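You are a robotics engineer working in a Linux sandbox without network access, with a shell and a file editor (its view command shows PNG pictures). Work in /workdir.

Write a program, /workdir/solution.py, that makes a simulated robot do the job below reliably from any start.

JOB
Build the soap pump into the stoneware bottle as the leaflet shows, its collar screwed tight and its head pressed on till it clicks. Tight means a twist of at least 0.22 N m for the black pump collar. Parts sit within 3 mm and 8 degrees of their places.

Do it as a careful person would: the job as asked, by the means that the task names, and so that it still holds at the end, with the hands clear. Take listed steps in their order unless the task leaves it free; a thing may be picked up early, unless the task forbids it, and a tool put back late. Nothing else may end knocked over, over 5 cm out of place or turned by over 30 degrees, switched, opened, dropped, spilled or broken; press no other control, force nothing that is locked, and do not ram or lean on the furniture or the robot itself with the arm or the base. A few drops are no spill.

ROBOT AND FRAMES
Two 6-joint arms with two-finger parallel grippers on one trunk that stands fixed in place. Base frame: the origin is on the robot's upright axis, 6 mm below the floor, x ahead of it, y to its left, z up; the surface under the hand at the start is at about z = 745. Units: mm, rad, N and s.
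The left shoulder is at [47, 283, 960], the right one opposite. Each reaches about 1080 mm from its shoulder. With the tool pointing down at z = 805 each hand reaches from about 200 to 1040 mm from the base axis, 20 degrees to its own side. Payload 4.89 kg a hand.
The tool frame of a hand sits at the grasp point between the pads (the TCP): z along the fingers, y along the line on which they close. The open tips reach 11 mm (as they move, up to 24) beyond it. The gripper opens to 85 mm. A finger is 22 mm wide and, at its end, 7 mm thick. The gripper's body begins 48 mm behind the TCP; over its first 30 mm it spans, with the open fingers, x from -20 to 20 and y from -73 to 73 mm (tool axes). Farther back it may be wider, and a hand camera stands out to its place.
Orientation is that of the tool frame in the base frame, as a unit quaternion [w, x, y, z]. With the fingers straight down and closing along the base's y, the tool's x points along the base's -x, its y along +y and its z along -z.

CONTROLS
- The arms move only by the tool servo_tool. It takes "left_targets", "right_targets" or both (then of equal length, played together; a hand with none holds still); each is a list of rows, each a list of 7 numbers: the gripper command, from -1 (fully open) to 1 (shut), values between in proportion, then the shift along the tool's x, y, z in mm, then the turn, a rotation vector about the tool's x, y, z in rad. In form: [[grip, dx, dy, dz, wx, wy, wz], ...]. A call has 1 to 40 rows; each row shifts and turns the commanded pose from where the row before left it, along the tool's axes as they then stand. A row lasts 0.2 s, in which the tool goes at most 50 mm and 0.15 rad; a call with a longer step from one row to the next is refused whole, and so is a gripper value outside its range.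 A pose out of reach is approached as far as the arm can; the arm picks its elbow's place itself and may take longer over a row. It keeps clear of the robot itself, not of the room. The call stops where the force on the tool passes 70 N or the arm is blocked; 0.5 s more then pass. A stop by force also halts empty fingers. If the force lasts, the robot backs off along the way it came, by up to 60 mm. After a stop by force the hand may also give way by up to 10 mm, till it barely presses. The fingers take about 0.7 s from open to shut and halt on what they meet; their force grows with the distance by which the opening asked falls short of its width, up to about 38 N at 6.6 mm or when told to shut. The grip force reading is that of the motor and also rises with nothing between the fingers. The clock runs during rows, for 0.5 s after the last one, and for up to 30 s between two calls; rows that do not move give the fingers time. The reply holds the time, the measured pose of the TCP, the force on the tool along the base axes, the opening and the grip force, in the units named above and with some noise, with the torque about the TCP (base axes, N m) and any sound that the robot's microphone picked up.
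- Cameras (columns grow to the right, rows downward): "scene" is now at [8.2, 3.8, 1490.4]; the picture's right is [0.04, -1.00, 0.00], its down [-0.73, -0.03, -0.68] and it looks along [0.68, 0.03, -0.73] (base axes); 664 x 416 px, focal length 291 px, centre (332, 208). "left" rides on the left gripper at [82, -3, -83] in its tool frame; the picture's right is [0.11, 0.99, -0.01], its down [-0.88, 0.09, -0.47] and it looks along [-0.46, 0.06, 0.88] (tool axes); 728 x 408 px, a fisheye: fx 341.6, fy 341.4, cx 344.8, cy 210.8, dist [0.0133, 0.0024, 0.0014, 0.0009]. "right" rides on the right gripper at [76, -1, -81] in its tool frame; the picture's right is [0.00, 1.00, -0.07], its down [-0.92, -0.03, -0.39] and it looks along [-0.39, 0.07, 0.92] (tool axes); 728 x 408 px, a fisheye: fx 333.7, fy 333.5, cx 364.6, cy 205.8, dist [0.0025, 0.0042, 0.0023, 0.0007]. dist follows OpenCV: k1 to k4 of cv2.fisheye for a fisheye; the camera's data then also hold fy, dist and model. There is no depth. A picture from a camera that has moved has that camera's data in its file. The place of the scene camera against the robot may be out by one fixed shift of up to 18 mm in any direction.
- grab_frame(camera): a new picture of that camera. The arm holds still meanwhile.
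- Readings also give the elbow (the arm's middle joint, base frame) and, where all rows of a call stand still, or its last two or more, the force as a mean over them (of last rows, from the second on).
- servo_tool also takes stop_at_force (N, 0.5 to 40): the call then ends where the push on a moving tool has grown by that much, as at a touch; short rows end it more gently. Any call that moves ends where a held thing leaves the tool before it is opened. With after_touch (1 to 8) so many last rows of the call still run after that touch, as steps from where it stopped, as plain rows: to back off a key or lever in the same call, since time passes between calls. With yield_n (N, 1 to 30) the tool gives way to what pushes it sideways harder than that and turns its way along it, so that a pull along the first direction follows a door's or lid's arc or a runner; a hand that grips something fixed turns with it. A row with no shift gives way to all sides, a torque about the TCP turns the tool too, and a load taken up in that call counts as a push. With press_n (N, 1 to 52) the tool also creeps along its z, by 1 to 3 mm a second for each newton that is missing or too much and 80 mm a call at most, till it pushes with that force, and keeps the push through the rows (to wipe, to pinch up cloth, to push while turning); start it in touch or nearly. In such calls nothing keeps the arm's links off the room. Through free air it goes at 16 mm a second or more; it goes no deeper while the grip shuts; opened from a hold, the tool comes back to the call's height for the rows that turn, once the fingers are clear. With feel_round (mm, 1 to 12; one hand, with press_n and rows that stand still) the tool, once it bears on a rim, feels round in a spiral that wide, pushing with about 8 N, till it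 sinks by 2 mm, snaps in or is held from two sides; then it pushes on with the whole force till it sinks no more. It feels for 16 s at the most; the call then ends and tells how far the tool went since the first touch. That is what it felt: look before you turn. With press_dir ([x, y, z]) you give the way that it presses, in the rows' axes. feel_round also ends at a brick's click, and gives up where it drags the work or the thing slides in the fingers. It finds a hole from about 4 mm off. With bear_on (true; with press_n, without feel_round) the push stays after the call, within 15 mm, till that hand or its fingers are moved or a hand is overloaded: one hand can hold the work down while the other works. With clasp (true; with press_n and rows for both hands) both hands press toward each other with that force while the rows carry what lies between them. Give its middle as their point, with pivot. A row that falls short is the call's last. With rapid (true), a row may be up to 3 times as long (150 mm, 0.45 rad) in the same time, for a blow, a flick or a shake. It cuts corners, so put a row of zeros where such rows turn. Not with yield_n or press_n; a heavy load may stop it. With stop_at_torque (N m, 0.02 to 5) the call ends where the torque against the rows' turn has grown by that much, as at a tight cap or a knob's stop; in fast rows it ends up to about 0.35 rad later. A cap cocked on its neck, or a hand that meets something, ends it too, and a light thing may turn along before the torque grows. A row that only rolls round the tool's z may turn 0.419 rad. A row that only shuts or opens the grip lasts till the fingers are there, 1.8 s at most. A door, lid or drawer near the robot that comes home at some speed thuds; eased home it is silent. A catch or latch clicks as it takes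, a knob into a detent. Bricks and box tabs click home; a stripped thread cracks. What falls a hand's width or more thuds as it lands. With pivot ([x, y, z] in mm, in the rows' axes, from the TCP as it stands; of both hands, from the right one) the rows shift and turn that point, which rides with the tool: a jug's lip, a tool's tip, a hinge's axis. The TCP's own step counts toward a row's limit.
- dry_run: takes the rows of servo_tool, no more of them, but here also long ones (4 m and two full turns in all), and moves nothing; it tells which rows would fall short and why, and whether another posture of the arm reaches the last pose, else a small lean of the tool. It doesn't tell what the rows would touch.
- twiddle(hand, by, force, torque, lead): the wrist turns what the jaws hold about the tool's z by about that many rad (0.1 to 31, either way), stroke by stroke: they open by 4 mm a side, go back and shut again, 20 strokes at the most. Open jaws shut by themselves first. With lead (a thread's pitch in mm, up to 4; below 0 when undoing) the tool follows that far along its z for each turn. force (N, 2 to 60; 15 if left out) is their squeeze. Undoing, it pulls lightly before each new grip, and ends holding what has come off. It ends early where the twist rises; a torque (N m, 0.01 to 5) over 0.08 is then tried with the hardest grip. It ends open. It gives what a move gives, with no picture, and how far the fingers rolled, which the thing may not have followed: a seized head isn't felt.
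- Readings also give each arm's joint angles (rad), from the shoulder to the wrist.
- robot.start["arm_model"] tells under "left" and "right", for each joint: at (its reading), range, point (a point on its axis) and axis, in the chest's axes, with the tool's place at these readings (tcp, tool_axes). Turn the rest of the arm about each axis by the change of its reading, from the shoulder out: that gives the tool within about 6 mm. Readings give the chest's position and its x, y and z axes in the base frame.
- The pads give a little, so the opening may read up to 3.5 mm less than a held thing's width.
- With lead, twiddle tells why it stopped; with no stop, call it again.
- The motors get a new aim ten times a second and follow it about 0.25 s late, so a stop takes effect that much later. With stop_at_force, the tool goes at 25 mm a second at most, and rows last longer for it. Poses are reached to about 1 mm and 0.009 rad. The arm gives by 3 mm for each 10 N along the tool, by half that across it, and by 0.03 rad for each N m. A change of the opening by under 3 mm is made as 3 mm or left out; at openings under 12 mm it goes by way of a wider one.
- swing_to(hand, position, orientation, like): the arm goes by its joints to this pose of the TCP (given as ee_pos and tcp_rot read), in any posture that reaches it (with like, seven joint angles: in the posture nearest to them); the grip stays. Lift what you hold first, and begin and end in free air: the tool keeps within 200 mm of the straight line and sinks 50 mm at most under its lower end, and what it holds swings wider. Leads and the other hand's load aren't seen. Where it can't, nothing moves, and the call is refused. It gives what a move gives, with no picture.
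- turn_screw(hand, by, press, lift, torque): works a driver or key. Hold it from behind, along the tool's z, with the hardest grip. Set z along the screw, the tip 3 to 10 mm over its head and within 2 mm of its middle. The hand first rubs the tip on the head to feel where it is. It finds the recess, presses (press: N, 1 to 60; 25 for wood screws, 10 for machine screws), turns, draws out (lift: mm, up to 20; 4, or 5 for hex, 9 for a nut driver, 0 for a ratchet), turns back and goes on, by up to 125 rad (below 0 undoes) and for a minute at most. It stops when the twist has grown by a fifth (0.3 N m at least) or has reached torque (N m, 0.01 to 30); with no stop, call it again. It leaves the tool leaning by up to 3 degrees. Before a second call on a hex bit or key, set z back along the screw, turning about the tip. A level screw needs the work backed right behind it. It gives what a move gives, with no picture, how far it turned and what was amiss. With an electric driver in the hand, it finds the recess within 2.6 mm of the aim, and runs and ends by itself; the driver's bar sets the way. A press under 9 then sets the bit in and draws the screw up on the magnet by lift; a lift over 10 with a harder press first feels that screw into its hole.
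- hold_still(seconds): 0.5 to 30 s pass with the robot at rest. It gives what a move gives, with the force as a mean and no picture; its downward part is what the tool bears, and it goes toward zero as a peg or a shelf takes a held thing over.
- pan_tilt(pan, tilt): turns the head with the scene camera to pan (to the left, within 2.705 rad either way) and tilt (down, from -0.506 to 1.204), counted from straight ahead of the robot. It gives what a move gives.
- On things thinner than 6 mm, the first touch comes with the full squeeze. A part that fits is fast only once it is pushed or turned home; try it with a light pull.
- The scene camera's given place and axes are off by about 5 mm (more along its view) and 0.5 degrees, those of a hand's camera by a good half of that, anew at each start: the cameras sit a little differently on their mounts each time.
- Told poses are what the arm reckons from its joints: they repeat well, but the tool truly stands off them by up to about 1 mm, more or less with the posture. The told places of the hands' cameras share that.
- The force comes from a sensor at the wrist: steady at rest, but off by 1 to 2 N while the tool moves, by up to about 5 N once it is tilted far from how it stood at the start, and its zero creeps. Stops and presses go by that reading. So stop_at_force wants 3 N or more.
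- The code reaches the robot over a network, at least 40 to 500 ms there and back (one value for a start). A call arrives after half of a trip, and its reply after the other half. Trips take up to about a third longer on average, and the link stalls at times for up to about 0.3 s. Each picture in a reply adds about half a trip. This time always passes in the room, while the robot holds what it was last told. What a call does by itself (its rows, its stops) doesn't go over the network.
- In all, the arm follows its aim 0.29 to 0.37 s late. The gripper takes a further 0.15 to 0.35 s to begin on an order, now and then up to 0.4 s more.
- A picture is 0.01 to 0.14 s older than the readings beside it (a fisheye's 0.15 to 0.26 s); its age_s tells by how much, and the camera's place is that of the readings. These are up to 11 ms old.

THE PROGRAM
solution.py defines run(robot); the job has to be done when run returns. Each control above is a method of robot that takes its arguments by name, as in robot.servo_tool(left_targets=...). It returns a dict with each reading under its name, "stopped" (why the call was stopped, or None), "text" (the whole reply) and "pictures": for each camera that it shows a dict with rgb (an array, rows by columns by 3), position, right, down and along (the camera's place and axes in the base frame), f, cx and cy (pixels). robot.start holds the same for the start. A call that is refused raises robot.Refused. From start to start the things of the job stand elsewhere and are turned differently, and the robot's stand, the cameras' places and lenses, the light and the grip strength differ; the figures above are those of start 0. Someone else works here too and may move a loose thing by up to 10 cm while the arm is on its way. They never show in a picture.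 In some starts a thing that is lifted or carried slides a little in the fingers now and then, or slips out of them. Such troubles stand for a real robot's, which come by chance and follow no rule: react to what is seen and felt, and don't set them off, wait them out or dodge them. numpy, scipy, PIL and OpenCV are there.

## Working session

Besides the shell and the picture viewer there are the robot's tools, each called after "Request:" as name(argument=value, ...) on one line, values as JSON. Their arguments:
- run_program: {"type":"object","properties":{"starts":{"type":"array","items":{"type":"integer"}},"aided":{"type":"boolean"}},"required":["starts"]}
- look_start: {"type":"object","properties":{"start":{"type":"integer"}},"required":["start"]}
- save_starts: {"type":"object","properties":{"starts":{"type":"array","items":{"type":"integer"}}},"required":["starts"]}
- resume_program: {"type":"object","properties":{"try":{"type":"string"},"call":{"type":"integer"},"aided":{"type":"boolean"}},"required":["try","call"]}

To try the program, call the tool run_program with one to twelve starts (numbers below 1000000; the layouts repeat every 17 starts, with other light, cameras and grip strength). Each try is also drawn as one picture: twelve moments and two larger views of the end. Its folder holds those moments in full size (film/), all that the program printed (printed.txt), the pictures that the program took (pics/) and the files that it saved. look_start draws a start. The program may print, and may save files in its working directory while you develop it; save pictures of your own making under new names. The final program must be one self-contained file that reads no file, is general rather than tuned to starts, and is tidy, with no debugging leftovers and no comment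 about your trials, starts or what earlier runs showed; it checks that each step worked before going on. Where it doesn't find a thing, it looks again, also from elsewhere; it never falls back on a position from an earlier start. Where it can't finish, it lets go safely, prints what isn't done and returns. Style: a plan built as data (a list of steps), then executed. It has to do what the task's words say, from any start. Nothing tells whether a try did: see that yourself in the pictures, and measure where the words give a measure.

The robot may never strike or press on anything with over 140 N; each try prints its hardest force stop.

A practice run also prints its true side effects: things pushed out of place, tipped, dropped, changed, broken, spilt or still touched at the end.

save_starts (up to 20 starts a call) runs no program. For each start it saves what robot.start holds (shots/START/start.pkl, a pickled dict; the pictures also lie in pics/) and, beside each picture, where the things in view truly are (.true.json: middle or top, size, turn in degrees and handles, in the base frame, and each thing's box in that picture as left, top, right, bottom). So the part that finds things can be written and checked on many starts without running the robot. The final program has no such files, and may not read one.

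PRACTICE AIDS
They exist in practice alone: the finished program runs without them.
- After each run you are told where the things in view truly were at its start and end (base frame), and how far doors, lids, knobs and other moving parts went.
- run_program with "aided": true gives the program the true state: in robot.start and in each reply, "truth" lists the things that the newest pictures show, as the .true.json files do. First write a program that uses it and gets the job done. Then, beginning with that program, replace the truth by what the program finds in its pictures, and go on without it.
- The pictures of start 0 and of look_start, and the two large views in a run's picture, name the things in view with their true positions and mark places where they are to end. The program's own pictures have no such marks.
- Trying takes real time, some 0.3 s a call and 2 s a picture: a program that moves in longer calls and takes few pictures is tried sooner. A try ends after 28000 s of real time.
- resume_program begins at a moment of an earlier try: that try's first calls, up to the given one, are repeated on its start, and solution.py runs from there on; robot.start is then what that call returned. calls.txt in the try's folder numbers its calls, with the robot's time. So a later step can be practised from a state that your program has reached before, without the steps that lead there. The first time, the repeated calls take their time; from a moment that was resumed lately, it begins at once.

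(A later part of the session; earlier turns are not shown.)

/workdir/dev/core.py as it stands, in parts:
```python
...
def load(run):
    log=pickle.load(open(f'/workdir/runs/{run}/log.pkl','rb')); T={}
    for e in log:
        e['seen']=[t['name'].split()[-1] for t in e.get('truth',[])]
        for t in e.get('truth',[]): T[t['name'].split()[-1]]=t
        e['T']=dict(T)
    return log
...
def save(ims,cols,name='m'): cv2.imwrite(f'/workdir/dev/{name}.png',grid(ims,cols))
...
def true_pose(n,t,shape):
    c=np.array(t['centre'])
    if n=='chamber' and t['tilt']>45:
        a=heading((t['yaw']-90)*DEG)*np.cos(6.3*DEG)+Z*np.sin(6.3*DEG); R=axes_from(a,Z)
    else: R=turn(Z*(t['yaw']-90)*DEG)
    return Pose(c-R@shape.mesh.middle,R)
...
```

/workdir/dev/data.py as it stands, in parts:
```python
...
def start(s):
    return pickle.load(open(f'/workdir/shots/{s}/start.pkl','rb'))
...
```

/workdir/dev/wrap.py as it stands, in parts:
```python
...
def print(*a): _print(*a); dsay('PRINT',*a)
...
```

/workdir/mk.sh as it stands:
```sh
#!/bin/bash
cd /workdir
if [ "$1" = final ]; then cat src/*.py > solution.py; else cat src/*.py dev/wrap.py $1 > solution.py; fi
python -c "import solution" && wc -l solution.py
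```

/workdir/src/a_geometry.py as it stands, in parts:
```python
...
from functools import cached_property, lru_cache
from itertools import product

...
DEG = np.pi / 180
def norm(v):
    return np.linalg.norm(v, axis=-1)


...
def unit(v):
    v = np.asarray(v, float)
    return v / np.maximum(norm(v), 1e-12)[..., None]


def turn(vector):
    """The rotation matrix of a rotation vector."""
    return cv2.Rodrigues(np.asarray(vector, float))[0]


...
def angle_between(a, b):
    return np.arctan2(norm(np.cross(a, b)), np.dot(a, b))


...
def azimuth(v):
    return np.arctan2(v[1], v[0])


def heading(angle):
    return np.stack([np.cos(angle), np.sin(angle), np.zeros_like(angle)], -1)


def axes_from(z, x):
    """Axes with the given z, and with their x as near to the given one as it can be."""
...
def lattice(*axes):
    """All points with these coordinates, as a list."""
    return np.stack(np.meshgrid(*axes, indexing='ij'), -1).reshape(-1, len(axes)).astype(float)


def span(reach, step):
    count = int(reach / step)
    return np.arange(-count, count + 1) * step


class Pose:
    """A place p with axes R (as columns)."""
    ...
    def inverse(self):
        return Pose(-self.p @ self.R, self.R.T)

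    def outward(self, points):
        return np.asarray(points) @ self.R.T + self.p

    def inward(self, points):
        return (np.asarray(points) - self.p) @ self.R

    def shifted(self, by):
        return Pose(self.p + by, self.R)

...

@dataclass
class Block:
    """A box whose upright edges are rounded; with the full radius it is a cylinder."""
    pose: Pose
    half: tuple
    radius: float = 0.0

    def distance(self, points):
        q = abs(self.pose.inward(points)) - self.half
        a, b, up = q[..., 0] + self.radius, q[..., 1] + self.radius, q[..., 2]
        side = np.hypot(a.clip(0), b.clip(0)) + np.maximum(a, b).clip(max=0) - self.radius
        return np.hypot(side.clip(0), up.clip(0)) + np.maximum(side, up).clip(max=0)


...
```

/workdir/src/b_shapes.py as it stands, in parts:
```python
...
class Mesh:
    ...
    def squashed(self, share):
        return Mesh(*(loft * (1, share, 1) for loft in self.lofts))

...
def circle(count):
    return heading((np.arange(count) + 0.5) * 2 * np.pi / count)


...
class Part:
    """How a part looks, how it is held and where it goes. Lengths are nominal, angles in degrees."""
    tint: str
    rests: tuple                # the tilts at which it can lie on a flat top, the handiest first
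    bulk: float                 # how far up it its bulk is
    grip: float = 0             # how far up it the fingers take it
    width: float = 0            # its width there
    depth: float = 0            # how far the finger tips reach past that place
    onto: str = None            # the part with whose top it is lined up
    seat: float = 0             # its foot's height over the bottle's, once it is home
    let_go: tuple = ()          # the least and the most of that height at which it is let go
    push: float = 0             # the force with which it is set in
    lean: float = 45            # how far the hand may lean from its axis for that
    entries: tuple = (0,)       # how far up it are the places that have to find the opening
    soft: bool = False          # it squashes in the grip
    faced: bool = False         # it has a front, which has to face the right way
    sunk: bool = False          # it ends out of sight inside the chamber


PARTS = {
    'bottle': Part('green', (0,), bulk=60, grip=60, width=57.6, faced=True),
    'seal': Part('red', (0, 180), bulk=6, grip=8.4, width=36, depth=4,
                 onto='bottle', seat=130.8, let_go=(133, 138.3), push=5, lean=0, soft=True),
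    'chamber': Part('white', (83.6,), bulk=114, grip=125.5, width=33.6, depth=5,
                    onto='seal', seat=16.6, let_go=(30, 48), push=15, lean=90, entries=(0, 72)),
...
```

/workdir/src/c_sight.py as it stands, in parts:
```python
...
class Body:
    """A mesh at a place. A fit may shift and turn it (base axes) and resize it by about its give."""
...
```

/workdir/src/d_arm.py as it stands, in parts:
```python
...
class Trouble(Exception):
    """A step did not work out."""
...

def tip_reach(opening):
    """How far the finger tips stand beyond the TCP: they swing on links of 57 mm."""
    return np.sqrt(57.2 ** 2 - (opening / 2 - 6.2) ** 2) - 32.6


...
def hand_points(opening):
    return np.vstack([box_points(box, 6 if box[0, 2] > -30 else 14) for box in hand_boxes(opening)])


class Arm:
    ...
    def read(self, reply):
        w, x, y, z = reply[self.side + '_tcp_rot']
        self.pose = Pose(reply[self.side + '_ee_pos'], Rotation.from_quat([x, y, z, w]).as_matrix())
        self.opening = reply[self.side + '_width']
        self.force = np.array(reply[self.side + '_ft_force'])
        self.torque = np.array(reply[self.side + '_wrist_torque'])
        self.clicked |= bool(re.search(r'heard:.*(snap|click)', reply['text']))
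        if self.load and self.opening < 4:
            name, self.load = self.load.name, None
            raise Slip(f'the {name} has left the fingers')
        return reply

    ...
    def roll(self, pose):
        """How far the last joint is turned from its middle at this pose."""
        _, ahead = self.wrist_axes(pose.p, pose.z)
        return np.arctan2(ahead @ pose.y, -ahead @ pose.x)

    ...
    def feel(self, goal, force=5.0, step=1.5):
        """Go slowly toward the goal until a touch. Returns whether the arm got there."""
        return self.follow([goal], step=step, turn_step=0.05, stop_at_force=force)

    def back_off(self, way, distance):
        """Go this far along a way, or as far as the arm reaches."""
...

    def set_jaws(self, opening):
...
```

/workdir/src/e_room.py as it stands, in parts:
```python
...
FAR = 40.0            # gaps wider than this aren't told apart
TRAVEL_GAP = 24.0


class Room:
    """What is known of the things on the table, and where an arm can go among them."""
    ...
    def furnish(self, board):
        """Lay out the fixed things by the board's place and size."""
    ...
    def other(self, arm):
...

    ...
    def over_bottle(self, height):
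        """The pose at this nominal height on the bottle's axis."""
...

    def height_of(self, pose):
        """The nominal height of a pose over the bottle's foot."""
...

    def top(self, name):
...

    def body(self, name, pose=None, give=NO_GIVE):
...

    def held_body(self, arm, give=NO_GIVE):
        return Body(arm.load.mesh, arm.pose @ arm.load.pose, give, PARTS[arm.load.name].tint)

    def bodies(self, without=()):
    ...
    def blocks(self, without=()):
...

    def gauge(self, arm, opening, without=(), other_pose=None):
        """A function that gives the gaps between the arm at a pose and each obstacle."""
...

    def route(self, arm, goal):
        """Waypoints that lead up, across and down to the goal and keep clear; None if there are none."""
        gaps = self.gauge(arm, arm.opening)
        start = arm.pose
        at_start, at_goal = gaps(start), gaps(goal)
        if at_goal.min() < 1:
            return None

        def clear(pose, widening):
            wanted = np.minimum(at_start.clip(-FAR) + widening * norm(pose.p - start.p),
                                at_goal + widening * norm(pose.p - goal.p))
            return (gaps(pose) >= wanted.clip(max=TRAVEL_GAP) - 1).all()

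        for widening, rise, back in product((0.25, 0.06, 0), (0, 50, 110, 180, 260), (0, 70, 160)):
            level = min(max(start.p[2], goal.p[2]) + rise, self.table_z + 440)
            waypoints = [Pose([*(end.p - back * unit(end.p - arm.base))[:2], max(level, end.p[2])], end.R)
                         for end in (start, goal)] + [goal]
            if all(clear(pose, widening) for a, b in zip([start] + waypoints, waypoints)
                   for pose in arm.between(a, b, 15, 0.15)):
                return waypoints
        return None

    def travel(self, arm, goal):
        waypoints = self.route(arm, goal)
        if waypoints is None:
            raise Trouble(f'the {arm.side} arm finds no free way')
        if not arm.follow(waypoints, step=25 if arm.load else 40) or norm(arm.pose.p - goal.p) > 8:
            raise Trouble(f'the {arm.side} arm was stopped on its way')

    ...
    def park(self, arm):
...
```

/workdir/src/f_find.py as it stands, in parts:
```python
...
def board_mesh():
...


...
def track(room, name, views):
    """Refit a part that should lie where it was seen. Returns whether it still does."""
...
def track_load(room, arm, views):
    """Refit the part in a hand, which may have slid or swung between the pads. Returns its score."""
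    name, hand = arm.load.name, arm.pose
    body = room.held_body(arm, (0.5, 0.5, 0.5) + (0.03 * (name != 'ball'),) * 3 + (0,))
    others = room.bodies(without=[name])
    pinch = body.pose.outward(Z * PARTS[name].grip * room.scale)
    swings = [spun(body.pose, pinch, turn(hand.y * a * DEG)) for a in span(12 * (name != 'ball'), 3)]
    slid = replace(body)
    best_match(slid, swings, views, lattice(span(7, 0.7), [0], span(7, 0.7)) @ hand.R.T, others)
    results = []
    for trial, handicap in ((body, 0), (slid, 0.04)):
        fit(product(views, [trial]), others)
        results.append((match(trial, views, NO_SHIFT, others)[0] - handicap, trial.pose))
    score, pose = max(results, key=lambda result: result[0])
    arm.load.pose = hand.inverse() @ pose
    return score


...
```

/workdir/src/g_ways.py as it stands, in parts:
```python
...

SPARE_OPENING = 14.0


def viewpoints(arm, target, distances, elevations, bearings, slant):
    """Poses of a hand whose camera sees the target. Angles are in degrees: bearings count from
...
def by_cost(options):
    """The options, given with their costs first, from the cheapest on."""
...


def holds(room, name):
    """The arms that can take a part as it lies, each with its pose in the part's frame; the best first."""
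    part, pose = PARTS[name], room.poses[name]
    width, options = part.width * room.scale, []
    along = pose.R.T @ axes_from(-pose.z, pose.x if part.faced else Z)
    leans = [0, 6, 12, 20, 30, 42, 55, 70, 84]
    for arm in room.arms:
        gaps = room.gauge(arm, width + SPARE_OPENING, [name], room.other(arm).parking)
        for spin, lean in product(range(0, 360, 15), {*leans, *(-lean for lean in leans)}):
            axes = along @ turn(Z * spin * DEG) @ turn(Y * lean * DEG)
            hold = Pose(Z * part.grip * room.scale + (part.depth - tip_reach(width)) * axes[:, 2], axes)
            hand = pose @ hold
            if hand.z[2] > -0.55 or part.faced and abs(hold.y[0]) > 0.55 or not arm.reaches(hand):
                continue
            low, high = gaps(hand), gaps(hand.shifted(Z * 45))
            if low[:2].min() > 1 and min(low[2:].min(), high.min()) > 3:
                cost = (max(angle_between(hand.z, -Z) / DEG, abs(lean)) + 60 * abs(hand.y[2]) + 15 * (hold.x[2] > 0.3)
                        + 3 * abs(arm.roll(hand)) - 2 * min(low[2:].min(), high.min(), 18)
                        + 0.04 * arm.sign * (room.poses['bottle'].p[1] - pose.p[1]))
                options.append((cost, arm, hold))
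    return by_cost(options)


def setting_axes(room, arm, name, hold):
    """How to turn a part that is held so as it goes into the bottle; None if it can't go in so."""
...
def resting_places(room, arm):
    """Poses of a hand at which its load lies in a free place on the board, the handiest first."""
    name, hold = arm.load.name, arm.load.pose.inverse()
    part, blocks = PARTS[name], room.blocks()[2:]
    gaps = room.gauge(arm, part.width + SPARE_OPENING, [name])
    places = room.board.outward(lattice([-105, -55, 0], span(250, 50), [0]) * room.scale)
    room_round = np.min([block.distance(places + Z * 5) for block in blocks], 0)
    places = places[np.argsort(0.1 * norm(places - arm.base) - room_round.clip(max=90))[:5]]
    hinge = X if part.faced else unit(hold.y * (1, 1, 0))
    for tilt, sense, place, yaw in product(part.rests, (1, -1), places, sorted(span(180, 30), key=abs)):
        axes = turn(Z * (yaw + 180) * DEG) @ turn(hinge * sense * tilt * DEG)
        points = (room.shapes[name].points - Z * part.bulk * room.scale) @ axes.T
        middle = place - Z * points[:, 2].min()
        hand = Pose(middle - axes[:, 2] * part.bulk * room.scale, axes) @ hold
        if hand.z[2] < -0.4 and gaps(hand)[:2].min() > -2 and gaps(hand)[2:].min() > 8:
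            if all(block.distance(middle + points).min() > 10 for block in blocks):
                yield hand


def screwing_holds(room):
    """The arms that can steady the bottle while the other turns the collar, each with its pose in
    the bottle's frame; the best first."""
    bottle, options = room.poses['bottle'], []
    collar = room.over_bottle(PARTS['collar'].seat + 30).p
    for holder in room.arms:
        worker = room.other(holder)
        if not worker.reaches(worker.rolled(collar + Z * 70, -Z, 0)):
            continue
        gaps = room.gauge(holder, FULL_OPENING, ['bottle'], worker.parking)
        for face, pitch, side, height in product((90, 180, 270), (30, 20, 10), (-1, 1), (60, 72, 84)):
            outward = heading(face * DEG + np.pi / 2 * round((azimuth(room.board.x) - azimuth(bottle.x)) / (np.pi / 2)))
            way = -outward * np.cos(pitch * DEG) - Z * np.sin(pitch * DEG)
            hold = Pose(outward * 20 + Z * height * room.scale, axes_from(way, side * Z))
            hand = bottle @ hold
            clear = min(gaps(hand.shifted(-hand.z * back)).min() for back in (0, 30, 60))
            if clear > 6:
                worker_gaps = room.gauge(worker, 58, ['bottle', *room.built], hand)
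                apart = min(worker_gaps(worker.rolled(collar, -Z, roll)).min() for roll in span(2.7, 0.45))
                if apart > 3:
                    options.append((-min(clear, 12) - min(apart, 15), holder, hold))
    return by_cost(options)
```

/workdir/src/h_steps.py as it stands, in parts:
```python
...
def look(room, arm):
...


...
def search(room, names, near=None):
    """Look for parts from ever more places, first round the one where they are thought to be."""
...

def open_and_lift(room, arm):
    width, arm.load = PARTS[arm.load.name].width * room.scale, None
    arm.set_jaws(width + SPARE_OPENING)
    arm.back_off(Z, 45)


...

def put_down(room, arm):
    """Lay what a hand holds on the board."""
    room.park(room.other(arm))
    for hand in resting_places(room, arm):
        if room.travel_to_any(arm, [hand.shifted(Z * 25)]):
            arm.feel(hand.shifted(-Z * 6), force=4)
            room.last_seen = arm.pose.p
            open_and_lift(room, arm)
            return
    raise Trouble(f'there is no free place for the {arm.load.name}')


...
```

```bash
cd /workdir/dev && wc -l ../src/*.py && cat > t14.py <<'E'
from core import *
import json
class Rb: pass
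def true_room(s):
    rb=Rb(); rb.start=pickle.load(open(f'../shots/{s}/start.pkl','rb')); T={}
    for f in glob.glob(f'../shots/{s}/pics/*.true.json'):
        for t in json.load(open(f))['things']: T[t['name'].split()[-1]]=t
    room=Room(rb); b=T['bottle']; k=(b['foot_top_z'][1]-b['foot_top_z'][0])/137.8
    R=turn(Z*(b['yaw']+90)*DEG)
    room.furnish(Body(board_mesh(),Pose(np.array([*b['centre'][:2],b['foot_top_z'][0]])+R@X*55*k,R),size=k))
    for n in PARTS:
        if n in T: room.poses[n]=true_pose(n,T[n],room.shapes[n])
    room.poses['ball']=room.ball_stand
    return room
if __name__=='__main__':
  for s in map(int,sys.argv[1:]):
    room=true_room(s); out=[]; t0=time.time()
    for a in room.arms: a.pose=a.parking
    for n in list(PARTS)[1:]:
        ch=holds(room,n)
        pick=next(((i,a,h) for i,(a,h) in enumerate(ch) if setting_axes(room,a,n,h) is not None),None)
        if pick is None: out.append(f'{n}:NONE({len(ch)})')
        else:
            i,a,h=pick; hand=room.poses[n]@h; a.opening=PARTS[n].width+14
            out.append('%s:%s%d/%d%s'%(n,a.side[0],angle_between(hand.z,-Z)/DEG+.5,np.sign(-h.x[2])*(angle_between(h.z,-Z)/DEG+.5),'' if room.route(a,hand.shifted(Z*45)) else ' NOROUTE'))
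        room.poses[n]=room.over_bottle(PARTS[n].seat); room.built.append(n)
        if n=='collar':
            sh=screwing_holds(room); out.append('hold %d'%len(sh)+(' %s %s %s'%(sh[0][0].side[0],sh[0][1].p.round(),sh[0][1].x[2].round(2)) if sh else ''))
    print(s,' '.join(out),'%.0fs'%(time.time()-t0))
E
(python t14.py 0 1 2 3 4 5 6 7 8 > /tmp/a.txt 2>&1 &  python t14.py 9 10 11 12 13 14 15 16 > /tmp/b.txt 2>&1; wait); cat /tmp/a.txt /tmp/b.txt
```

```text
  133 ../src/a_geometry.py
  164 ../src/b_shapes.py
  268 ../src/c_sight.py
  185 ../src/d_arm.py
  142 ../src/e_room.py
  230 ../src/f_find.py
  101 ../src/g_ways.py
  360 ../src/h_steps.py
   53 ../src/i_plan.py
 1636 total
0 seal:l0/0 chamber:NONE(0) ball:l0/0 spring:r0/0 piston:l0/0 collar:r0/0 hold 11 r [20. -0. 59.] -0.87 sleeve:r0/0 head:r0/0 15s
1 seal:l0/0 chamber:l42/42 ball:l0/0 spring:r0/0 piston:r0/0 collar:r0/0 hold 10 l [20. -0. 57.] -0.87 sleeve:r0/0 head:r0/0 16s
2 seal:r0/0 chamber:r42/42 ball:l0/0 spring:r0/0 piston:l0/0 collar:r0/0 hold 10 r [20.  0. 59.] -0.87 sleeve:r0/0 head:r0/0 14s
Traceback (most recent call last):
  File "/workdir/dev/t14.py", line 17, in <module>
    room=true_room(s); out=[]; t0=time.time()
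  File "/workdir/dev/t14.py", line 8, in true_room
    room=Room(rb); b=T['bottle']; k=(b['foot_top_z'][1]-b['foot_top_z'][0])/137.8
                     ~^^^^^^^^^^
KeyError: 'bottle'
9 seal:l0/0 chamber:l42/-42 ball:l0/0 spring:l0/0 piston:r0/0 collar:r0/0 hold 10 l [20. -0. 57.] -0.87 sleeve:r0/0 head:r20/20 16s
Traceback (most recent call last):
  File "/workdir/dev/t14.py", line 17, in <module>
    room=true_room(s); out=[]; t0=time.time()
  File "/workdir/dev/t14.py", line 8, in true_room
    room=Room(rb); b=T['bottle']; k=(b['foot_top_z'][1]-b['foot_top_z'][0])/137.8
                     ~^^^^^^^^^^
KeyError: 'bottle'
```

```bash
cd /workdir/dev && python - <<'E'
s=open('t14.py').read()
s=s.replace('''    for f in glob.glob(f'../shots/{s}/pics/*.true.json'):
        for t in json.load(open(f))['things']: T[t['name'].split()[-1]]=t
''','''    for k in (s,s+17,s+34):
        U={t['name'].split()[-1]:t for f in glob.glob(f'../shots/{k}/pics/*.true.json') for t in json.load(open(f))['things']}
        d=np.median([np.subtract(T[n]['centre'],U[n]['centre']) for n in T if n in U],0) if T else np.zeros(3)
        for n,t in U.items(): T.setdefault(n,dict(t,centre=t['centre']+d,foot_top_z=t['foot_top_z']+d[2]))
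''')
open('t14.py','w').write(s)
E
(python t14.py 3 4 5 6 7 8 > /tmp/a.txt 2>&1 &  python t14.py 10 11 12 13 14 15 16 > /tmp/b.txt 2>&1; wait); cat /tmp/a.txt /tmp/b.txt
```

```text
3 seal:r0/0 chamber:l20/70 ball:l0/0 spring:r12/12 piston:r0/0 collar:r0/0 hold 10 r [ 0. 20. 58.] -0.87 sleeve:l0/0 head:r0/0 10s
4 seal:l0/0 chamber:l29/55 ball:l0/0 spring:r0/0 piston:l12/12 collar:l6/6 hold 10 l [20. -0. 57.] -0.87 sleeve:l0/0 head:r0/0 18s
5 seal:r0/0 chamber:l20/70 ball:l0/0 spring:r0/0 piston:l0/0 collar:r0/0 hold 10 l [  0. -20.  58.] -0.87 sleeve:r0/0 head:r0/0 15s
6 seal:NONE(34) chamber:NONE(0) ball:l0/0 spring:r0/0 piston:l0/0 collar:r0/0 hold 10 l [ -0. -20.  60.] -0.87 sleeve:r0/0 head:r0/0 16s
7 seal:l0/0 chamber:r42/42 ball:l0/0 spring:l0/0 piston:l0/0 collar:r0/0 hold 10 r [20.  0. 57.] -0.87 sleeve:r0/0 head:r0/0 11s
8 seal:l6/6 chamber:r20/70 ball:l0/0 spring:r0/0 piston:r12/12 NOROUTE collar:l12/12 hold 10 r [20.  0. 58.] -0.87 sleeve:r0/0 head:r0/0 18s
10 seal:l0/0 chamber:l0/84 ball:l0/0 spring:l6/6 piston:l0/0 collar:r0/0 hold 10 r [20. -0. 58.] -0.87 sleeve:r0/0 head:l12/12 12s
11 seal:l6/6 chamber:l42/42 NOROUTE ball:l0/0 spring:r0/0 piston:r0/0 collar:l0/0 hold 10 r [20.  0. 57.] -0.87 sleeve:r0/0 head:r0/0 19s
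12 seal:r0/0 chamber:r42/42 ball:l0/0 spring:l0/0 piston:r6/6 collar:r0/0 hold 11 r [20. -0. 60.] -0.87 sleeve:r0/0 head:r12/12 11s
13 seal:NONE(19) chamber:NONE(0) ball:l0/0 spring:r0/0 piston:l0/0 collar:r0/0 hold 7 r [20. -0. 56.] -0.87 sleeve:r0/0 head:r0/0 16s
14 seal:l6/6 chamber:l29/55 ball:l0/0 spring:r0/0 piston:r0/0 collar:l0/0 hold 10 l [20.  0. 57.] -0.87 sleeve:r0/0 head:r0/0 17s
15 seal:l0/0 chamber:l14/70 ball:l0/0 spring:l0/0 piston:l6/-6 NOROUTE collar:r0/0 hold 6 r [ 0. 20. 59.] -0.87 sleeve:r0/0 head:r0/0 15s
16 seal:r0/0 chamber:NONE(0) ball:l0/0 spring:l0/0 piston:r12/-12 NOROUTE collar:r0/0 hold 10 r [20.  0. 57.] -0.87 sleeve:r0/0 head:r0/0 15s
```

```bash
cd /workdir/dev && cat > t15.py <<'E'
from t14 import *
ims=[]
for s in map(int,sys.argv[1:]):
    room=true_room(s); g=room.board.outward(lattice(np.arange(200,-240,-1.),np.arange(340,-340,-1.),[0]))
    im=np.full((len(g),3),230,np.uint8)
    im[room.furniture[1].distance(g-Z)<0]=170
    for b in room.blocks()[2:]:
        for z in (2,8,15,25): im[b.distance(g+Z*z)<0]=(60,60,60) if any(b is f for f in room.furniture) else (0,0,200)
    im=im.reshape(440,680,3).copy(); cv2.putText(im,str(s),(5,70),0,1,(0,0,0))
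    for n,p in room.poses.items():
        q=room.board.inward(p.p); cv2.putText(im,n,(int(340-q[1])+12,int(200-q[0])),0,.5,(200,0,0))
    ims.append(cv2.resize(im,None,fx=.8,fy=.8,interpolation=cv2.INTER_AREA))
save(ims,3)
E
python t15.py 0 6 13 16 8 11 15 4 10
```

```text
(no output)
```

View /workdir/dev/m.png

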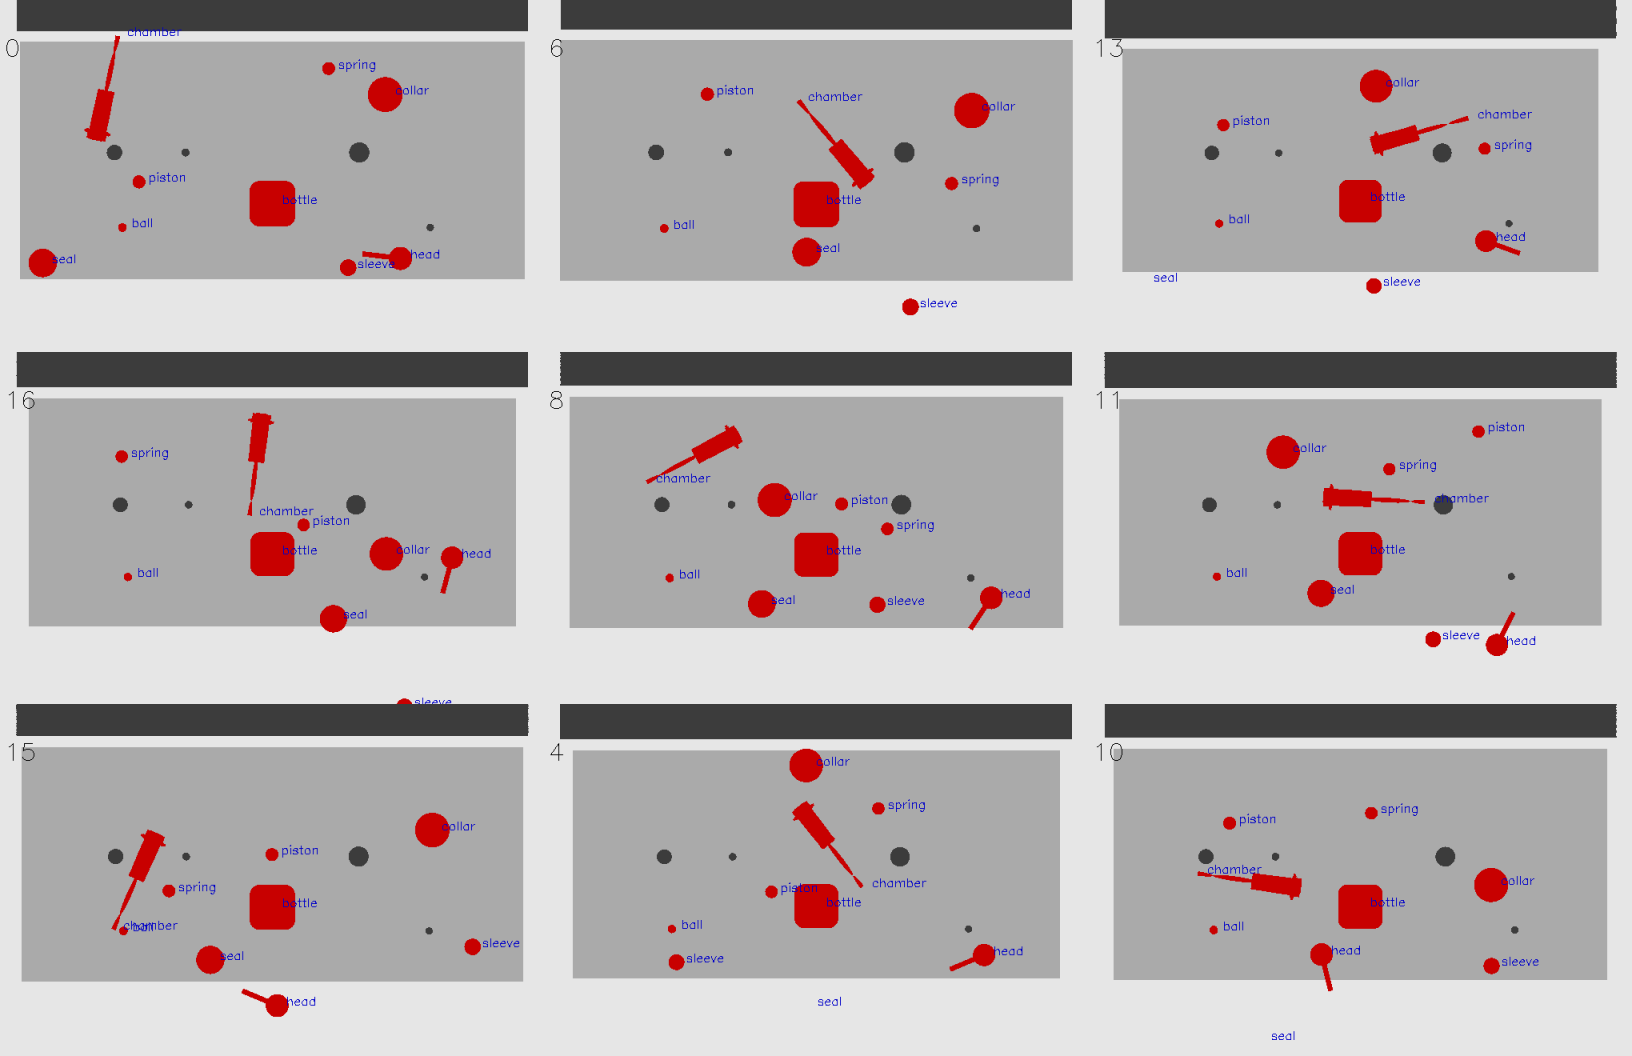

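```bash
cd /workdir && cat > dev/ed.py <<'E'
import glob
def F(k): return glob.glob('/workdir/src/%s_*.py'%k)[0] if len(k)==1 else k
def sub(k,a,b,n=1):
    f=F(k); s=open(f).read(); assert s.count(a)>=1,(f,a); assert n==0 or s.count(a)==1,('multi',f,a); open(f,'w').write(s.replace(a,b))
def between(k,a,b,new):
    f=F(k); s=open(f).read(); i=s.index(a); j=s.index(b,i+1) if b else len(s); open(f,'w').write(s[:i]+new+s[j:])
E
cd dev && python - <<'E'
from ed import *
sub('b','''    grip: float = 0             # how far up it the fingers take it
    width: float = 0            # its width there
''','''    grips: tuple                # how far up it it can be taken, and its width there; it is set in by the first
''')
sub('b','''inside the chamber

''','''inside the chamber

    @property
    def width(self):
        return self.grips[0][1]

''')
import re
s=open(F('b')).read()
s=re.sub(r'grip=([\d.]+), width=([\d.]+)',r'grips=((\1, \2),)',s)
s=s.replace('((125.5, 33.6),)','((125.5, 33.6), (108, 22.2), (90, 22.2), (58, 6.2))')
open(F('b'),'w').write(s)
between('d','@dataclass\nclass Load','def tip_reach','''@dataclass
class Hold:
    """A part in a hand: its pose in the tool frame, how far up it it is pinched, and its width there."""
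    name: str
    pose: Pose
    height: float
    width: float


''')
sub('d','self.opening < 4:','self.opening < 3:')
sub('e','''        return Body(arm.load.mesh, arm.pose @ arm.load.pose, give, PARTS[arm.load.name].tint)
''','''        body = self.body(arm.load.name, arm.pose @ arm.load.pose, give)
        if PARTS[arm.load.name].soft:
            body.mesh = body.mesh.squashed(arm.opening / arm.load.width)
        return body
''')
between('e','    def route(','    def travel(','''    def route(self, arm, goal, other_pose=None):
        """Waypoints that lead up, across and down to the goal and keep clear; None if there are none."""
        gaps = self.gauge(arm, arm.opening, other_pose=other_pose)
        start = arm.pose
        at_start, at_goal = gaps(start), gaps(goal)
        if at_goal.min() < 1:
            return None

        def clear(pose, widening):
            wanted = np.minimum(at_start.clip(-FAR) + widening * norm(pose.p - start.p),
                                at_goal + widening * norm(pose.p - goal.p))
            return (gaps(pose) >= wanted.clip(max=TRAVEL_GAP) - 1).all()

        def raised(end, level, back, lean):
            if end.p[2] >= level:
                return end
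            outward = heading(azimuth(end.p - arm.base))
            return Pose(end.p + Z * (level - end.p[2]) - back * outward, turn(np.cross(outward, Z) * lean * DEG) @ end.R)

        for widening, height, bend in product((0.25, 0.06, -0.02), (240, 310, 380, 440), ((0, 0), (0, 25), (70, 0), (120, 25))):
            waypoints = [raised(end, self.table_z + height, *bend) for end in (start, goal)] + [goal]
            poses = [pose for a, b in zip([start] + waypoints, waypoints) for pose in arm.between(a, b, 15, 0.15)]
            if all(clear(pose, widening) for pose in waypoints + poses[::-5] + poses):
                return waypoints
        return None

''')
between('g','def holds(','def screwing_holds','''def holds(room, name, height, width):
    """The ways to take a part as it lies, at this place on it: pairs of an arm and a hold, the best first."""
    part, pose = PARTS[name], room.poses[name]
    along = pose.R.T @ axes_from(-pose.z, pose.x if part.faced else Z)
    fingers, hands, options = hand_points(width + 2), [], []
    for spin, lean in product(range(0, 360, 15), {*LEANS, *np.negative(LEANS)}):
        axes = along @ turn(Z * spin * DEG) @ turn(Y * lean * DEG)
        hand = Pose(Z * height + (part.depth - tip_reach(width)) * axes[:, 2], axes)
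        if (pose @ hand).z[2] < -0.55 and all(block.distance(hand.outward(fingers)).min() > 0 for block in room.shapes[name].blocks):
            hands.append((lean, pose @ hand))
    for arm in room.arms:
        gaps = room.gauge(arm, width + SPARE_OPENING, [name], room.other(arm).parking)
        for lean, hand in hands:
            low = gaps(hand)
            if low[:2].min() < -4 or low[2:].min() < 3:
                continue
            hand = hand.shifted(Z * max(0, 1 - low[:2].min()))
            cost = (max(angle_between(hand.z, -Z) / DEG, abs(lean)) + 60 * abs(hand.y[2]) + 15 * (hand.x @ pose.z > 0.3)
                    + 3 * abs(arm.roll(hand)) - 2 * min(low[2:].min(), 18) - 10 * min(low[:2].min(), 1)
                    + 0.04 * arm.sign * (room.poses['bottle'].p[1] - pose.p[1]))
            options.append((cost, arm, Hold(name, hand.inverse() @ pose, height, width)))
    return by_cost(options)


def hand_for(room, hold):
    return room.poses[hold.name] @ hold.pose.inverse()


def choose_hold(room, name):
    """An arm and a hold with which a part can be set in; else ones with which it can be laid elsewhere."""
    for height, width in np.array(PARTS[name].grips) * room.scale:
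        choices = holds(room, name, height, width)
        direct = (choice for choice in choices if setting_axes(room, *choice) is not None)
        for arm, hold in chain(islice(direct, 4), choices[:4]):
            if room.route(arm, hand_for(room, hold).shifted(Z * HOVER), hold.width + SPARE_OPENING, room.other(arm).parking):
                return arm, hold
    raise Trouble(f'no hand can get at the {name}')


def setting_axes(room, arm, hold):
    """How to turn a part that is held so as it goes into the bottle; None if it can't go in so."""
    part, bottle, hand = PARTS[hold.name], room.poses['bottle'], hold.pose.inverse()
    if angle_between(hand.z, -Z) > (part.lean + 8) * DEG or abs(hold.width - part.width * room.scale) > 1:
        return None
    gaps = room.gauge(arm, hold.width + SPARE_OPENING, ['bottle', hold.name, *room.built], room.other(arm).parking)
    heights = part.let_go[0], room.height_of(Pose(room.top(part.onto))) + 25
    bulk, aside = hand.outward([60, 0, -300]), heading(arm.sign * 115 * DEG)
    choices = [bottle.R @ turn(Z * spin * DEG) for spin in ([0] if part.faced else range(0, 360, 10))]
    for axes in sorted(choices, key=lambda axes: -aside @ axes @ bulk):
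        if all(gaps(Pose(room.over_bottle(height).p, axes) @ hand).min() > 10 for height in heights):
            return axes
    return None


def way_up(room, arm):
    """The way to lift a load so that it keeps off what stands close to it."""
    gaps = room.gauge(arm, arm.opening)
    return max([Z, *unit(Z + 0.4 * circle(8))],
               key=lambda way: 20 * way[2] + min(8, *(gaps(arm.pose.shifted(way * d))[2:].min() for d in (12, 25, 40))))


def resting_places(room, arm):
    """Poses of a hand at which its load lies in a free place on the board, the handiest first."""
    name, hand_on_part = arm.load.name, arm.load.pose.inverse()
    part, blocks = PARTS[name], room.blocks()[2:]
    gaps = room.gauge(arm, arm.load.width + SPARE_OPENING, [name])
    places = room.board.outward(lattice([-105, -55, 0], span(250, 25), [0]) * room.scale)
    room_round = np.min([block.distance(places + Z * 5) for block in blocks], 0).clip(max=70)
    room_round += norm(places - room.poses['bottle'].p).clip(max=150)
    places = places[np.argsort(0.1 * norm(places - arm.base) - room_round)[:8]]
    hinge = X if part.faced else unit(hand_on_part.y * (1, 1, 0))
    bulk = Z * part.bulk * room.scale
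    for tilt, yaw, place, sense in product(part.rests, sorted(span(180, 30), key=abs), places, (1, -1)):
        axes = turn(hinge * sense * tilt * DEG)
        front = axes[:, 0 if part.faced or tilt % 180 == 0 else 2]
        axes = turn(Z * ((yaw + 180) * DEG - azimuth(front))) @ axes
        points = (room.shapes[name].points - bulk) @ axes.T
        middle = place - Z * points[:, 2].min()
        hand = Pose(middle - axes @ bulk, axes) @ hand_on_part
        if hand.z[2] < -0.4 and gaps(hand)[:2].min() > -2 and gaps(hand)[2:].min() > 15:
            if all(block.distance(middle + points).min() > 15 for block in blocks):
                yield hand


''')
sub('g','SPARE_OPENING = 14.0\n','''SPARE_OPENING = 14.0
HOVER = 45.0                                        # how far over a part the hand stops to look at it
LEANS = (0, 6, 12, 20, 30, 42, 55, 70, 84, 100, 115)    # between the fingers and a part's axis, in degrees
''')
sub('e','def route(self, arm, goal, other_pose=None)','def route(self, arm, goal, opening=None, other_pose=None)')
sub('e','self.gauge(arm, arm.opening, other_pose=other_pose)','self.gauge(arm, opening or arm.opening, other_pose=other_pose)')
sub('a','import product','import chain, islice, product')
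between('h','def open_and_lift','def put_down','''def open_and_lift(arm):
    width, arm.load = arm.load.width, None
    arm.set_jaws(max(width, arm.opening) + SPARE_OPENING)
    arm.back_off(Z, HOVER)


def take(room, arm, hold):
    """From just over a part: close the hand on it, and lift it."""
    hand = hand_for(room, hold)
    for rise, step in ((8, 4), (0, 1.5)):
        if not arm.feel(hand.shifted(Z * rise), step=step) and arm.pose.p[2] > hand.p[2] + 2:
            raise Trouble(f'the fingers touched something over the {hold.name}')
    arm.set_jaws(0)
    if not (6 if PARTS[hold.name].soft else hold.width - 3) < arm.opening < hold.width + 3:
        raise Trouble(f'the fingers did not close on the {hold.name}')
    pose = arm.pose.inverse() @ room.poses.pop(hold.name)
    arm.load = replace(hold, pose=pose.shifted(-Y * pose.outward(Z * hold.height)[1]))
    arm.back_off(way_up(room, arm), 40)


def fetch(room, name):
    """Take a part up. Returns the arm that holds it."""
    for _ in range(5):
        if name not in room.poses:
            search(room, [name], room.last_seen)
        arm, hold = choose_hold(room, name)
        room.park(room.other(arm))
        arm.set_jaws(hold.width + SPARE_OPENING)
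        hand = hand_for(room, hold)
        room.travel(arm, hand.shifted(Z * HOVER))
        if not track(room, name, [look(room, arm)]):
            room.last_seen = room.poses.pop(name).p
        elif norm(hand_for(room, hold).p - hand.p) < 4:
            take(room, arm, hold)
            return arm
    raise Trouble(f'the {name} does not stay in its place')


''')
sub('h','open_and_lift(room, arm)','open_and_lift(arm)',0)
sub('h','''    name, hold = arm.load.name, arm.load.pose.inverse()
    part, axes = PARTS[name], setting_axes(room, arm, name, hold)''','''    name, hold = arm.load.name, arm.load.pose.inverse()
    part, axes = PARTS[name], setting_axes(room, arm, arm.load)''')
sub('f','Z * PARTS[name].grip * room.scale','Z * arm.load.height')
sub('h','part.grip * room.scale','part.grips[0][0] * room.scale')
between('t14.py','        ch=holds','        room.poses[n]=room.over','''        try:
            a,h=choose_hold(room,n); hand=hand_for(room,h); H=h.pose.inverse()
            out.append('%s:%s%d/%d'%(n,a.side[0],angle_between(hand.z,-Z)/DEG+.5,np.sign(-H.x[2])*(angle_between(H.z,-Z)/DEG+.5)))
            if setting_axes(room,a,h) is None:
                a.load=h; room.poses.pop(n); r=next(resting_places(room,a),None); a.load=None
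                out.append('RELAY@%d'%h.height)
                if r:
                    room.poses[n]=r@h.pose; a,h=choose_hold(room,n); out.append('%s ok=%s'%(room.board.inward(r.p).round(),setting_axes(room,a,h) is not None))
        except Trouble as t: out.append(n+':NONE')
''')
E
(python t14.py 0 1 2 3 4 5 6 7 8 > /tmp/a.txt 2>&1 &  python t14.py 9 10 11 12 13 14 15 16 > /tmp/b.txt 2>&1; wait); cat /tmp/a.txt /tmp/b.txt
```

```text
0 seal:l0/0 chamber:l0/84 RELAY@106 [-98. 246.  34.] ok=True ball:l0/0 spring:r0/0 piston:l0/0 collar:r0/0 hold 11 r [20. -0. 59.] -0.87 sleeve:r0/0 head:r0/0 9s
1 seal:l0/0 chamber:l42/42 ball:l0/0 spring:r0/0 piston:r0/0 collar:r0/0 hold 10 l [20. -0. 57.] -0.87 sleeve:r0/0 head:r0/0 9s
2 seal:r0/0 chamber:r42/42 ball:l0/0 spring:r0/0 piston:l0/0 collar:r0/0 hold 10 r [20.  0. 59.] -0.87 sleeve:r0/0 head:r0/0 8s
3 seal:r0/0 chamber:l20/70 ball:l0/0 spring:r12/12 piston:r0/0 collar:r0/0 hold 10 r [ 0. 20. 58.] -0.87 sleeve:l0/0 head:r0/0 6s
4 seal:l0/0 chamber:l29/55 ball:l0/0 spring:r0/0 piston:l12/12 collar:l6/6 hold 10 l [20. -0. 57.] -0.87 sleeve:l0/0 head:r0/0 11s
5 seal:r0/0 chamber:l20/70 ball:l0/0 spring:r0/0 piston:l0/0 collar:r0/0 hold 10 l [  0. -20.  58.] -0.87 sleeve:r0/0 head:r0/0 9s
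6 seal:l20/20 RELAY@8 [-49. 247.  27.] ok=True chamber:l16/100 RELAY@58 [-51. 279.  28.] ok=True ball:l0/0 spring:r0/0 piston:l0/0 collar:r0/0 hold 10 l [ -0. -20.  60.] -0.87 sleeve:r0/0 head:r0/0 19s
7 seal:l0/0 chamber:r42/42 ball:l0/0 spring:l0/0 piston:l0/0 collar:r0/0 hold 10 r [20.  0. 57.] -0.87 sleeve:r0/0 head:r0/0 7s
8 seal:l6/6 chamber:r32/55 ball:l0/0 spring:r0/0 piston:r12/12 collar:l12/12 hold 10 r [20.  0. 58.] -0.87 sleeve:r0/0 head:r6/6 12s
9 seal:l0/0 chamber:l42/-42 ball:l0/0 spring:l0/0 piston:r0/0 collar:r0/0 hold 10 l [20. -0. 57.] -0.87 sleeve:r0/0 head:r20/20 8s
10 seal:l0/0 chamber:l0/84 ball:l0/0 spring:l6/6 piston:l0/0 collar:r0/0 hold 10 r [20. -0. 58.] -0.87 sleeve:r0/0 head:l12/12 7s
11 seal:l6/6 chamber:r31/115 RELAY@54 [   7. -257.   28.] ok=True ball:l0/0 spring:r0/0 piston:r0/0 collar:l0/0 hold 10 r [20.  0. 57.] -0.87 sleeve:r0/0 head:r0/0 28s
12 seal:r0/0 chamber:r42/42 ball:l0/0 spring:l0/0 piston:NONE collar:r0/0 hold 11 r [20. -0. 60.] -0.87 sleeve:r0/0 head:r12/12 7s
13 seal:l0/0 chamber:r16/100 RELAY@100 [-40. 231.  33.] ok=True ball:l0/0 spring:r0/0 piston:l0/0 collar:r0/0 hold 7 r [20. -0. 56.] -0.87 sleeve:r0/0 head:r0/0 19s
14 seal:l6/6 chamber:l29/55 ball:l0/0 spring:r0/0 piston:r0/0 collar:l0/0 hold 10 l [20.  0. 57.] -0.87 sleeve:r0/0 head:r0/0 10s
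15 seal:l0/0 chamber:l14/70 ball:l0/0 spring:l0/0 piston:l6/-6 collar:r0/0 hold 6 r [ 0. 20. 59.] -0.87 sleeve:r0/0 head:r0/0 8s
16 seal:r0/0 chamber:r30/84 ball:l0/0 spring:l0/0 piston:r6/-6 collar:r0/0 hold 10 r [20.  0. 57.] -0.87 sleeve:r0/0 head:r0/0 17s
```

```bash
cd /workdir/dev && python - <<'E'
from ed import *
between('e','        at_start, at_goal =','        def raised','''        at_start, at_goal = max(gaps(start).min(), -FAR), gaps(goal).min()
        if at_goal < 1:
            return None

        def clear(pose, widening):
            wanted = min(at_start + widening * norm(pose.p - start.p), at_goal + widening * norm(pose.p - goal.p))
            return gaps(pose).min() >= min(wanted - 1.5, 5 + 80 * widening)

''')
sub('e','(0.25, 0.06, -0.02)','(0.25, 0.06, 0)')
sub('e','TRAVEL_GAP = 24.0\n','')
sub('g','''            low = gaps(hand)
            if low[:2].min() < -4 or low[2:].min() < 3:
                continue
''','''            low = gaps(hand)
            if low[:2].min() < -4 or low[2:].min() < 3 or gaps(hand.shifted(Z * (HOVER + 15))).min() < 3:
                continue
''')
E
(python t14.py 0 3 4 6 8 > /tmp/a.txt 2>&1 &  python t14.py 11 12 13 15 16 > /tmp/b.txt 2>&1; wait); cat /tmp/a.txt /tmp/b.txt; cd ..; ./mk.sh
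```

```text
0 seal:l0/0 chamber:l0/84 RELAY@106 [-98. 246.  34.] ok=True ball:l0/0 spring:r0/0 piston:l0/0 collar:r0/0 hold 11 r [20. -0. 59.] -0.87 sleeve:r0/0 head:r0/0 13s
3 seal:r0/0 chamber:l20/70 ball:l0/0 spring:r12/12 piston:r0/0 collar:r0/0 hold 10 r [ 0. 20. 58.] -0.87 sleeve:l0/0 head:r0/0 10s
4 seal:l0/0 chamber:l29/55 ball:l0/0 spring:r0/0 piston:l12/12 collar:l6/6 hold 10 l [20. -0. 57.] -0.87 sleeve:l0/0 head:r0/0 14s
6 seal:l20/20 RELAY@8 [-49. 247.  27.] ok=True chamber:l35/115 RELAY@90 [-76. 267.  33.] ok=True ball:l0/0 spring:r0/0 piston:l0/0 collar:r0/0 hold 10 l [ -0. -20.  60.] -0.87 sleeve:r0/0 head:r0/0 17s
8 seal:l6/6 chamber:r32/55 ball:l0/0 spring:r0/0 piston:r12/12 collar:l0/0 hold 10 r [20.  0. 58.] -0.87 sleeve:r0/0 head:r6/6 13s
11 seal:l6/6 chamber:l42/42 ball:l0/0 spring:r0/0 piston:r0/0 collar:l0/0 hold 10 r [20.  0. 57.] -0.87 sleeve:r0/0 head:r0/0 14s
12 seal:r0/0 chamber:r42/42 ball:l0/0 spring:l0/0 piston:r6/6 collar:r0/0 hold 11 r [20. -0. 60.] -0.87 sleeve:r0/0 head:r12/12 10s
13 seal:l0/0 chamber:r16/100 RELAY@116 [-56. 233.  34.] ok=True ball:l0/0 spring:r0/0 piston:l0/0 collar:r0/0 hold 7 r [20. -0. 56.] -0.87 sleeve:r0/0 head:r0/0 14s
15 seal:l0/0 chamber:l14/70 ball:l0/0 spring:l0/0 piston:l6/-6 collar:r0/0 hold 6 r [ 0. 20. 59.] -0.87 sleeve:r0/0 head:r0/0 11s
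16 seal:r0/0 chamber:r30/84 ball:l0/0 spring:l0/0 piston:r12/-12 collar:r0/0 hold 10 r [20.  0. 57.] -0.87 sleeve:r0/0 head:r0/0 12s
1748 solution.py
```

Request:
run_program(starts=[5,2], aided=true)

```text
start 5: the program ran to its end; ended at 386 s after 207 calls; force stops 0; side effects: none; picture: runs/025_start5/film.png
truly, at the start (base frame, mm): red neck seal middle [572.0, -138.0, 760.0], turned -76.0 degrees; white pump chamber middle [821.0, 79.0, 764.0], turned -64.0 degrees; steel valve ball middle [638.0, 110.0, 772.0], turned -98.0 degrees; pump spring middle [650.0, -202.0, 768.0], turned -143.0 degrees; blue piston middle [747.0, 139.0, 783.0], turned 43.0 degrees; yellow lock sleeve middle [505.0, -161.0, 754.0], turned 74.0 degrees; black pump collar middle [806.0, -159.0, 769.0], turned 84.0 degrees; black pump head middle [532.0, -297.0, 766.0], turned -174.0 degrees; stoneware bottle middle [642.0, -77.0, 822.0], turned -98.0 degrees; pump parts board middle [695.0, -84.0, 778.0], turned -98.0 degrees
truly, at the end (base frame, mm): red neck seal middle [642.0, -77.0, 887.0], turned -15.0 degrees; white pump chamber middle [643.0, -77.0, 837.0], turned 30.0 degrees; steel valve ball middle [608.0, 45.0, 760.0], turned 92.0 degrees; pump spring middle [650.0, -202.0, 768.0], turned -143.0 degrees; blue piston middle [747.0, 139.0, 783.0], turned 43.0 degrees; yellow lock sleeve middle [505.0, -161.0, 754.0], turned 74.0 degrees; black pump collar middle [806.0, -159.0, 769.0], turned 84.0 degrees; black pump head middle [532.0, -297.0, 766.0], turned -174.0 degrees; stoneware bottle middle [642.0, -77.0, 822.0], turned -98.0 degrees
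let the ball into the chamber: the ball does not sit in the fingers as it should
let the ball into the chamber: the fingers did not close on the ball
let the ball into the chamber: the fingers did not close on the ball
let the ball into the chamber: the fingers did not close on the ball
let the ball into the chamber: the fingers did not close on the ball
let the ball into the chamber: the fingers did not close on the ball
Not done: let the ball into the chamber; set the spring on the ball; set the blue piston on the spring; press the piston home; set the black collar over the piston; screw the collar tight; slide the yellow sleeve onto the piston; set the head on, its nozzle over the label; press the head on till it clicks; take the hands away
calls 207 pics 47 t 386 real 407 cpu 40

start 2: the program ran to its end; ended at 1039 s after 648 calls; force stops 0; side effects: none; picture: runs/025_start2/film.png
truly, at the start (base frame, mm): red neck seal middle [459.0, -195.0, 753.0], turned -60.0 degrees; white pump chamber middle [759.0, -136.0, 767.0], turned 11.0 degrees; pump spring middle [798.0, -101.0, 771.0], turned 88.0 degrees; blue piston middle [740.0, 75.0, 786.0], turned -146.0 degrees; yellow lock sleeve middle [539.0, -173.0, 756.0], turned 6.0 degrees; black pump collar middle [661.0, -308.0, 772.0], turned 144.0 degrees; black pump head middle [568.0, -263.0, 769.0], turned 55.0 degrees; stoneware bottle middle [677.0, -66.0, 825.0], turned -102.0 degrees; pump parts board middle [730.0, -78.0, 780.0], turned -102.0 degrees
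truly, at the end (base frame, mm): blue piston middle [681.0, -67.0, 915.0], turned 173.0 degrees; yellow lock sleeve middle [681.0, -66.0, 919.0], turned 97.0 degrees; black pump collar middle [681.0, -67.0, 896.0], turned 173.0 degrees; black pump head middle [447.0, 78.0, 757.0], turned -78.0 degrees; stoneware bottle middle [681.0, -67.0, 825.0], turned -103.0 degrees
set the head on, its nozzle over the label: the head sits askew in the fingers
set the head on, its nozzle over the label: the head has left the fingers
set the head on, its nozzle over the label: the head is not on the bottle
set the head on, its nozzle over the label: no hand can get at the head
set the head on, its nozzle over the label: no hand can get at the head
set the head on, its nozzle over the label: no hand can get at the head
Not done: set the head on, its nozzle over the label; press the head on till it clicks; take the hands away
calls 648 pics 144 t 1039 real 2109 cpu 67
```

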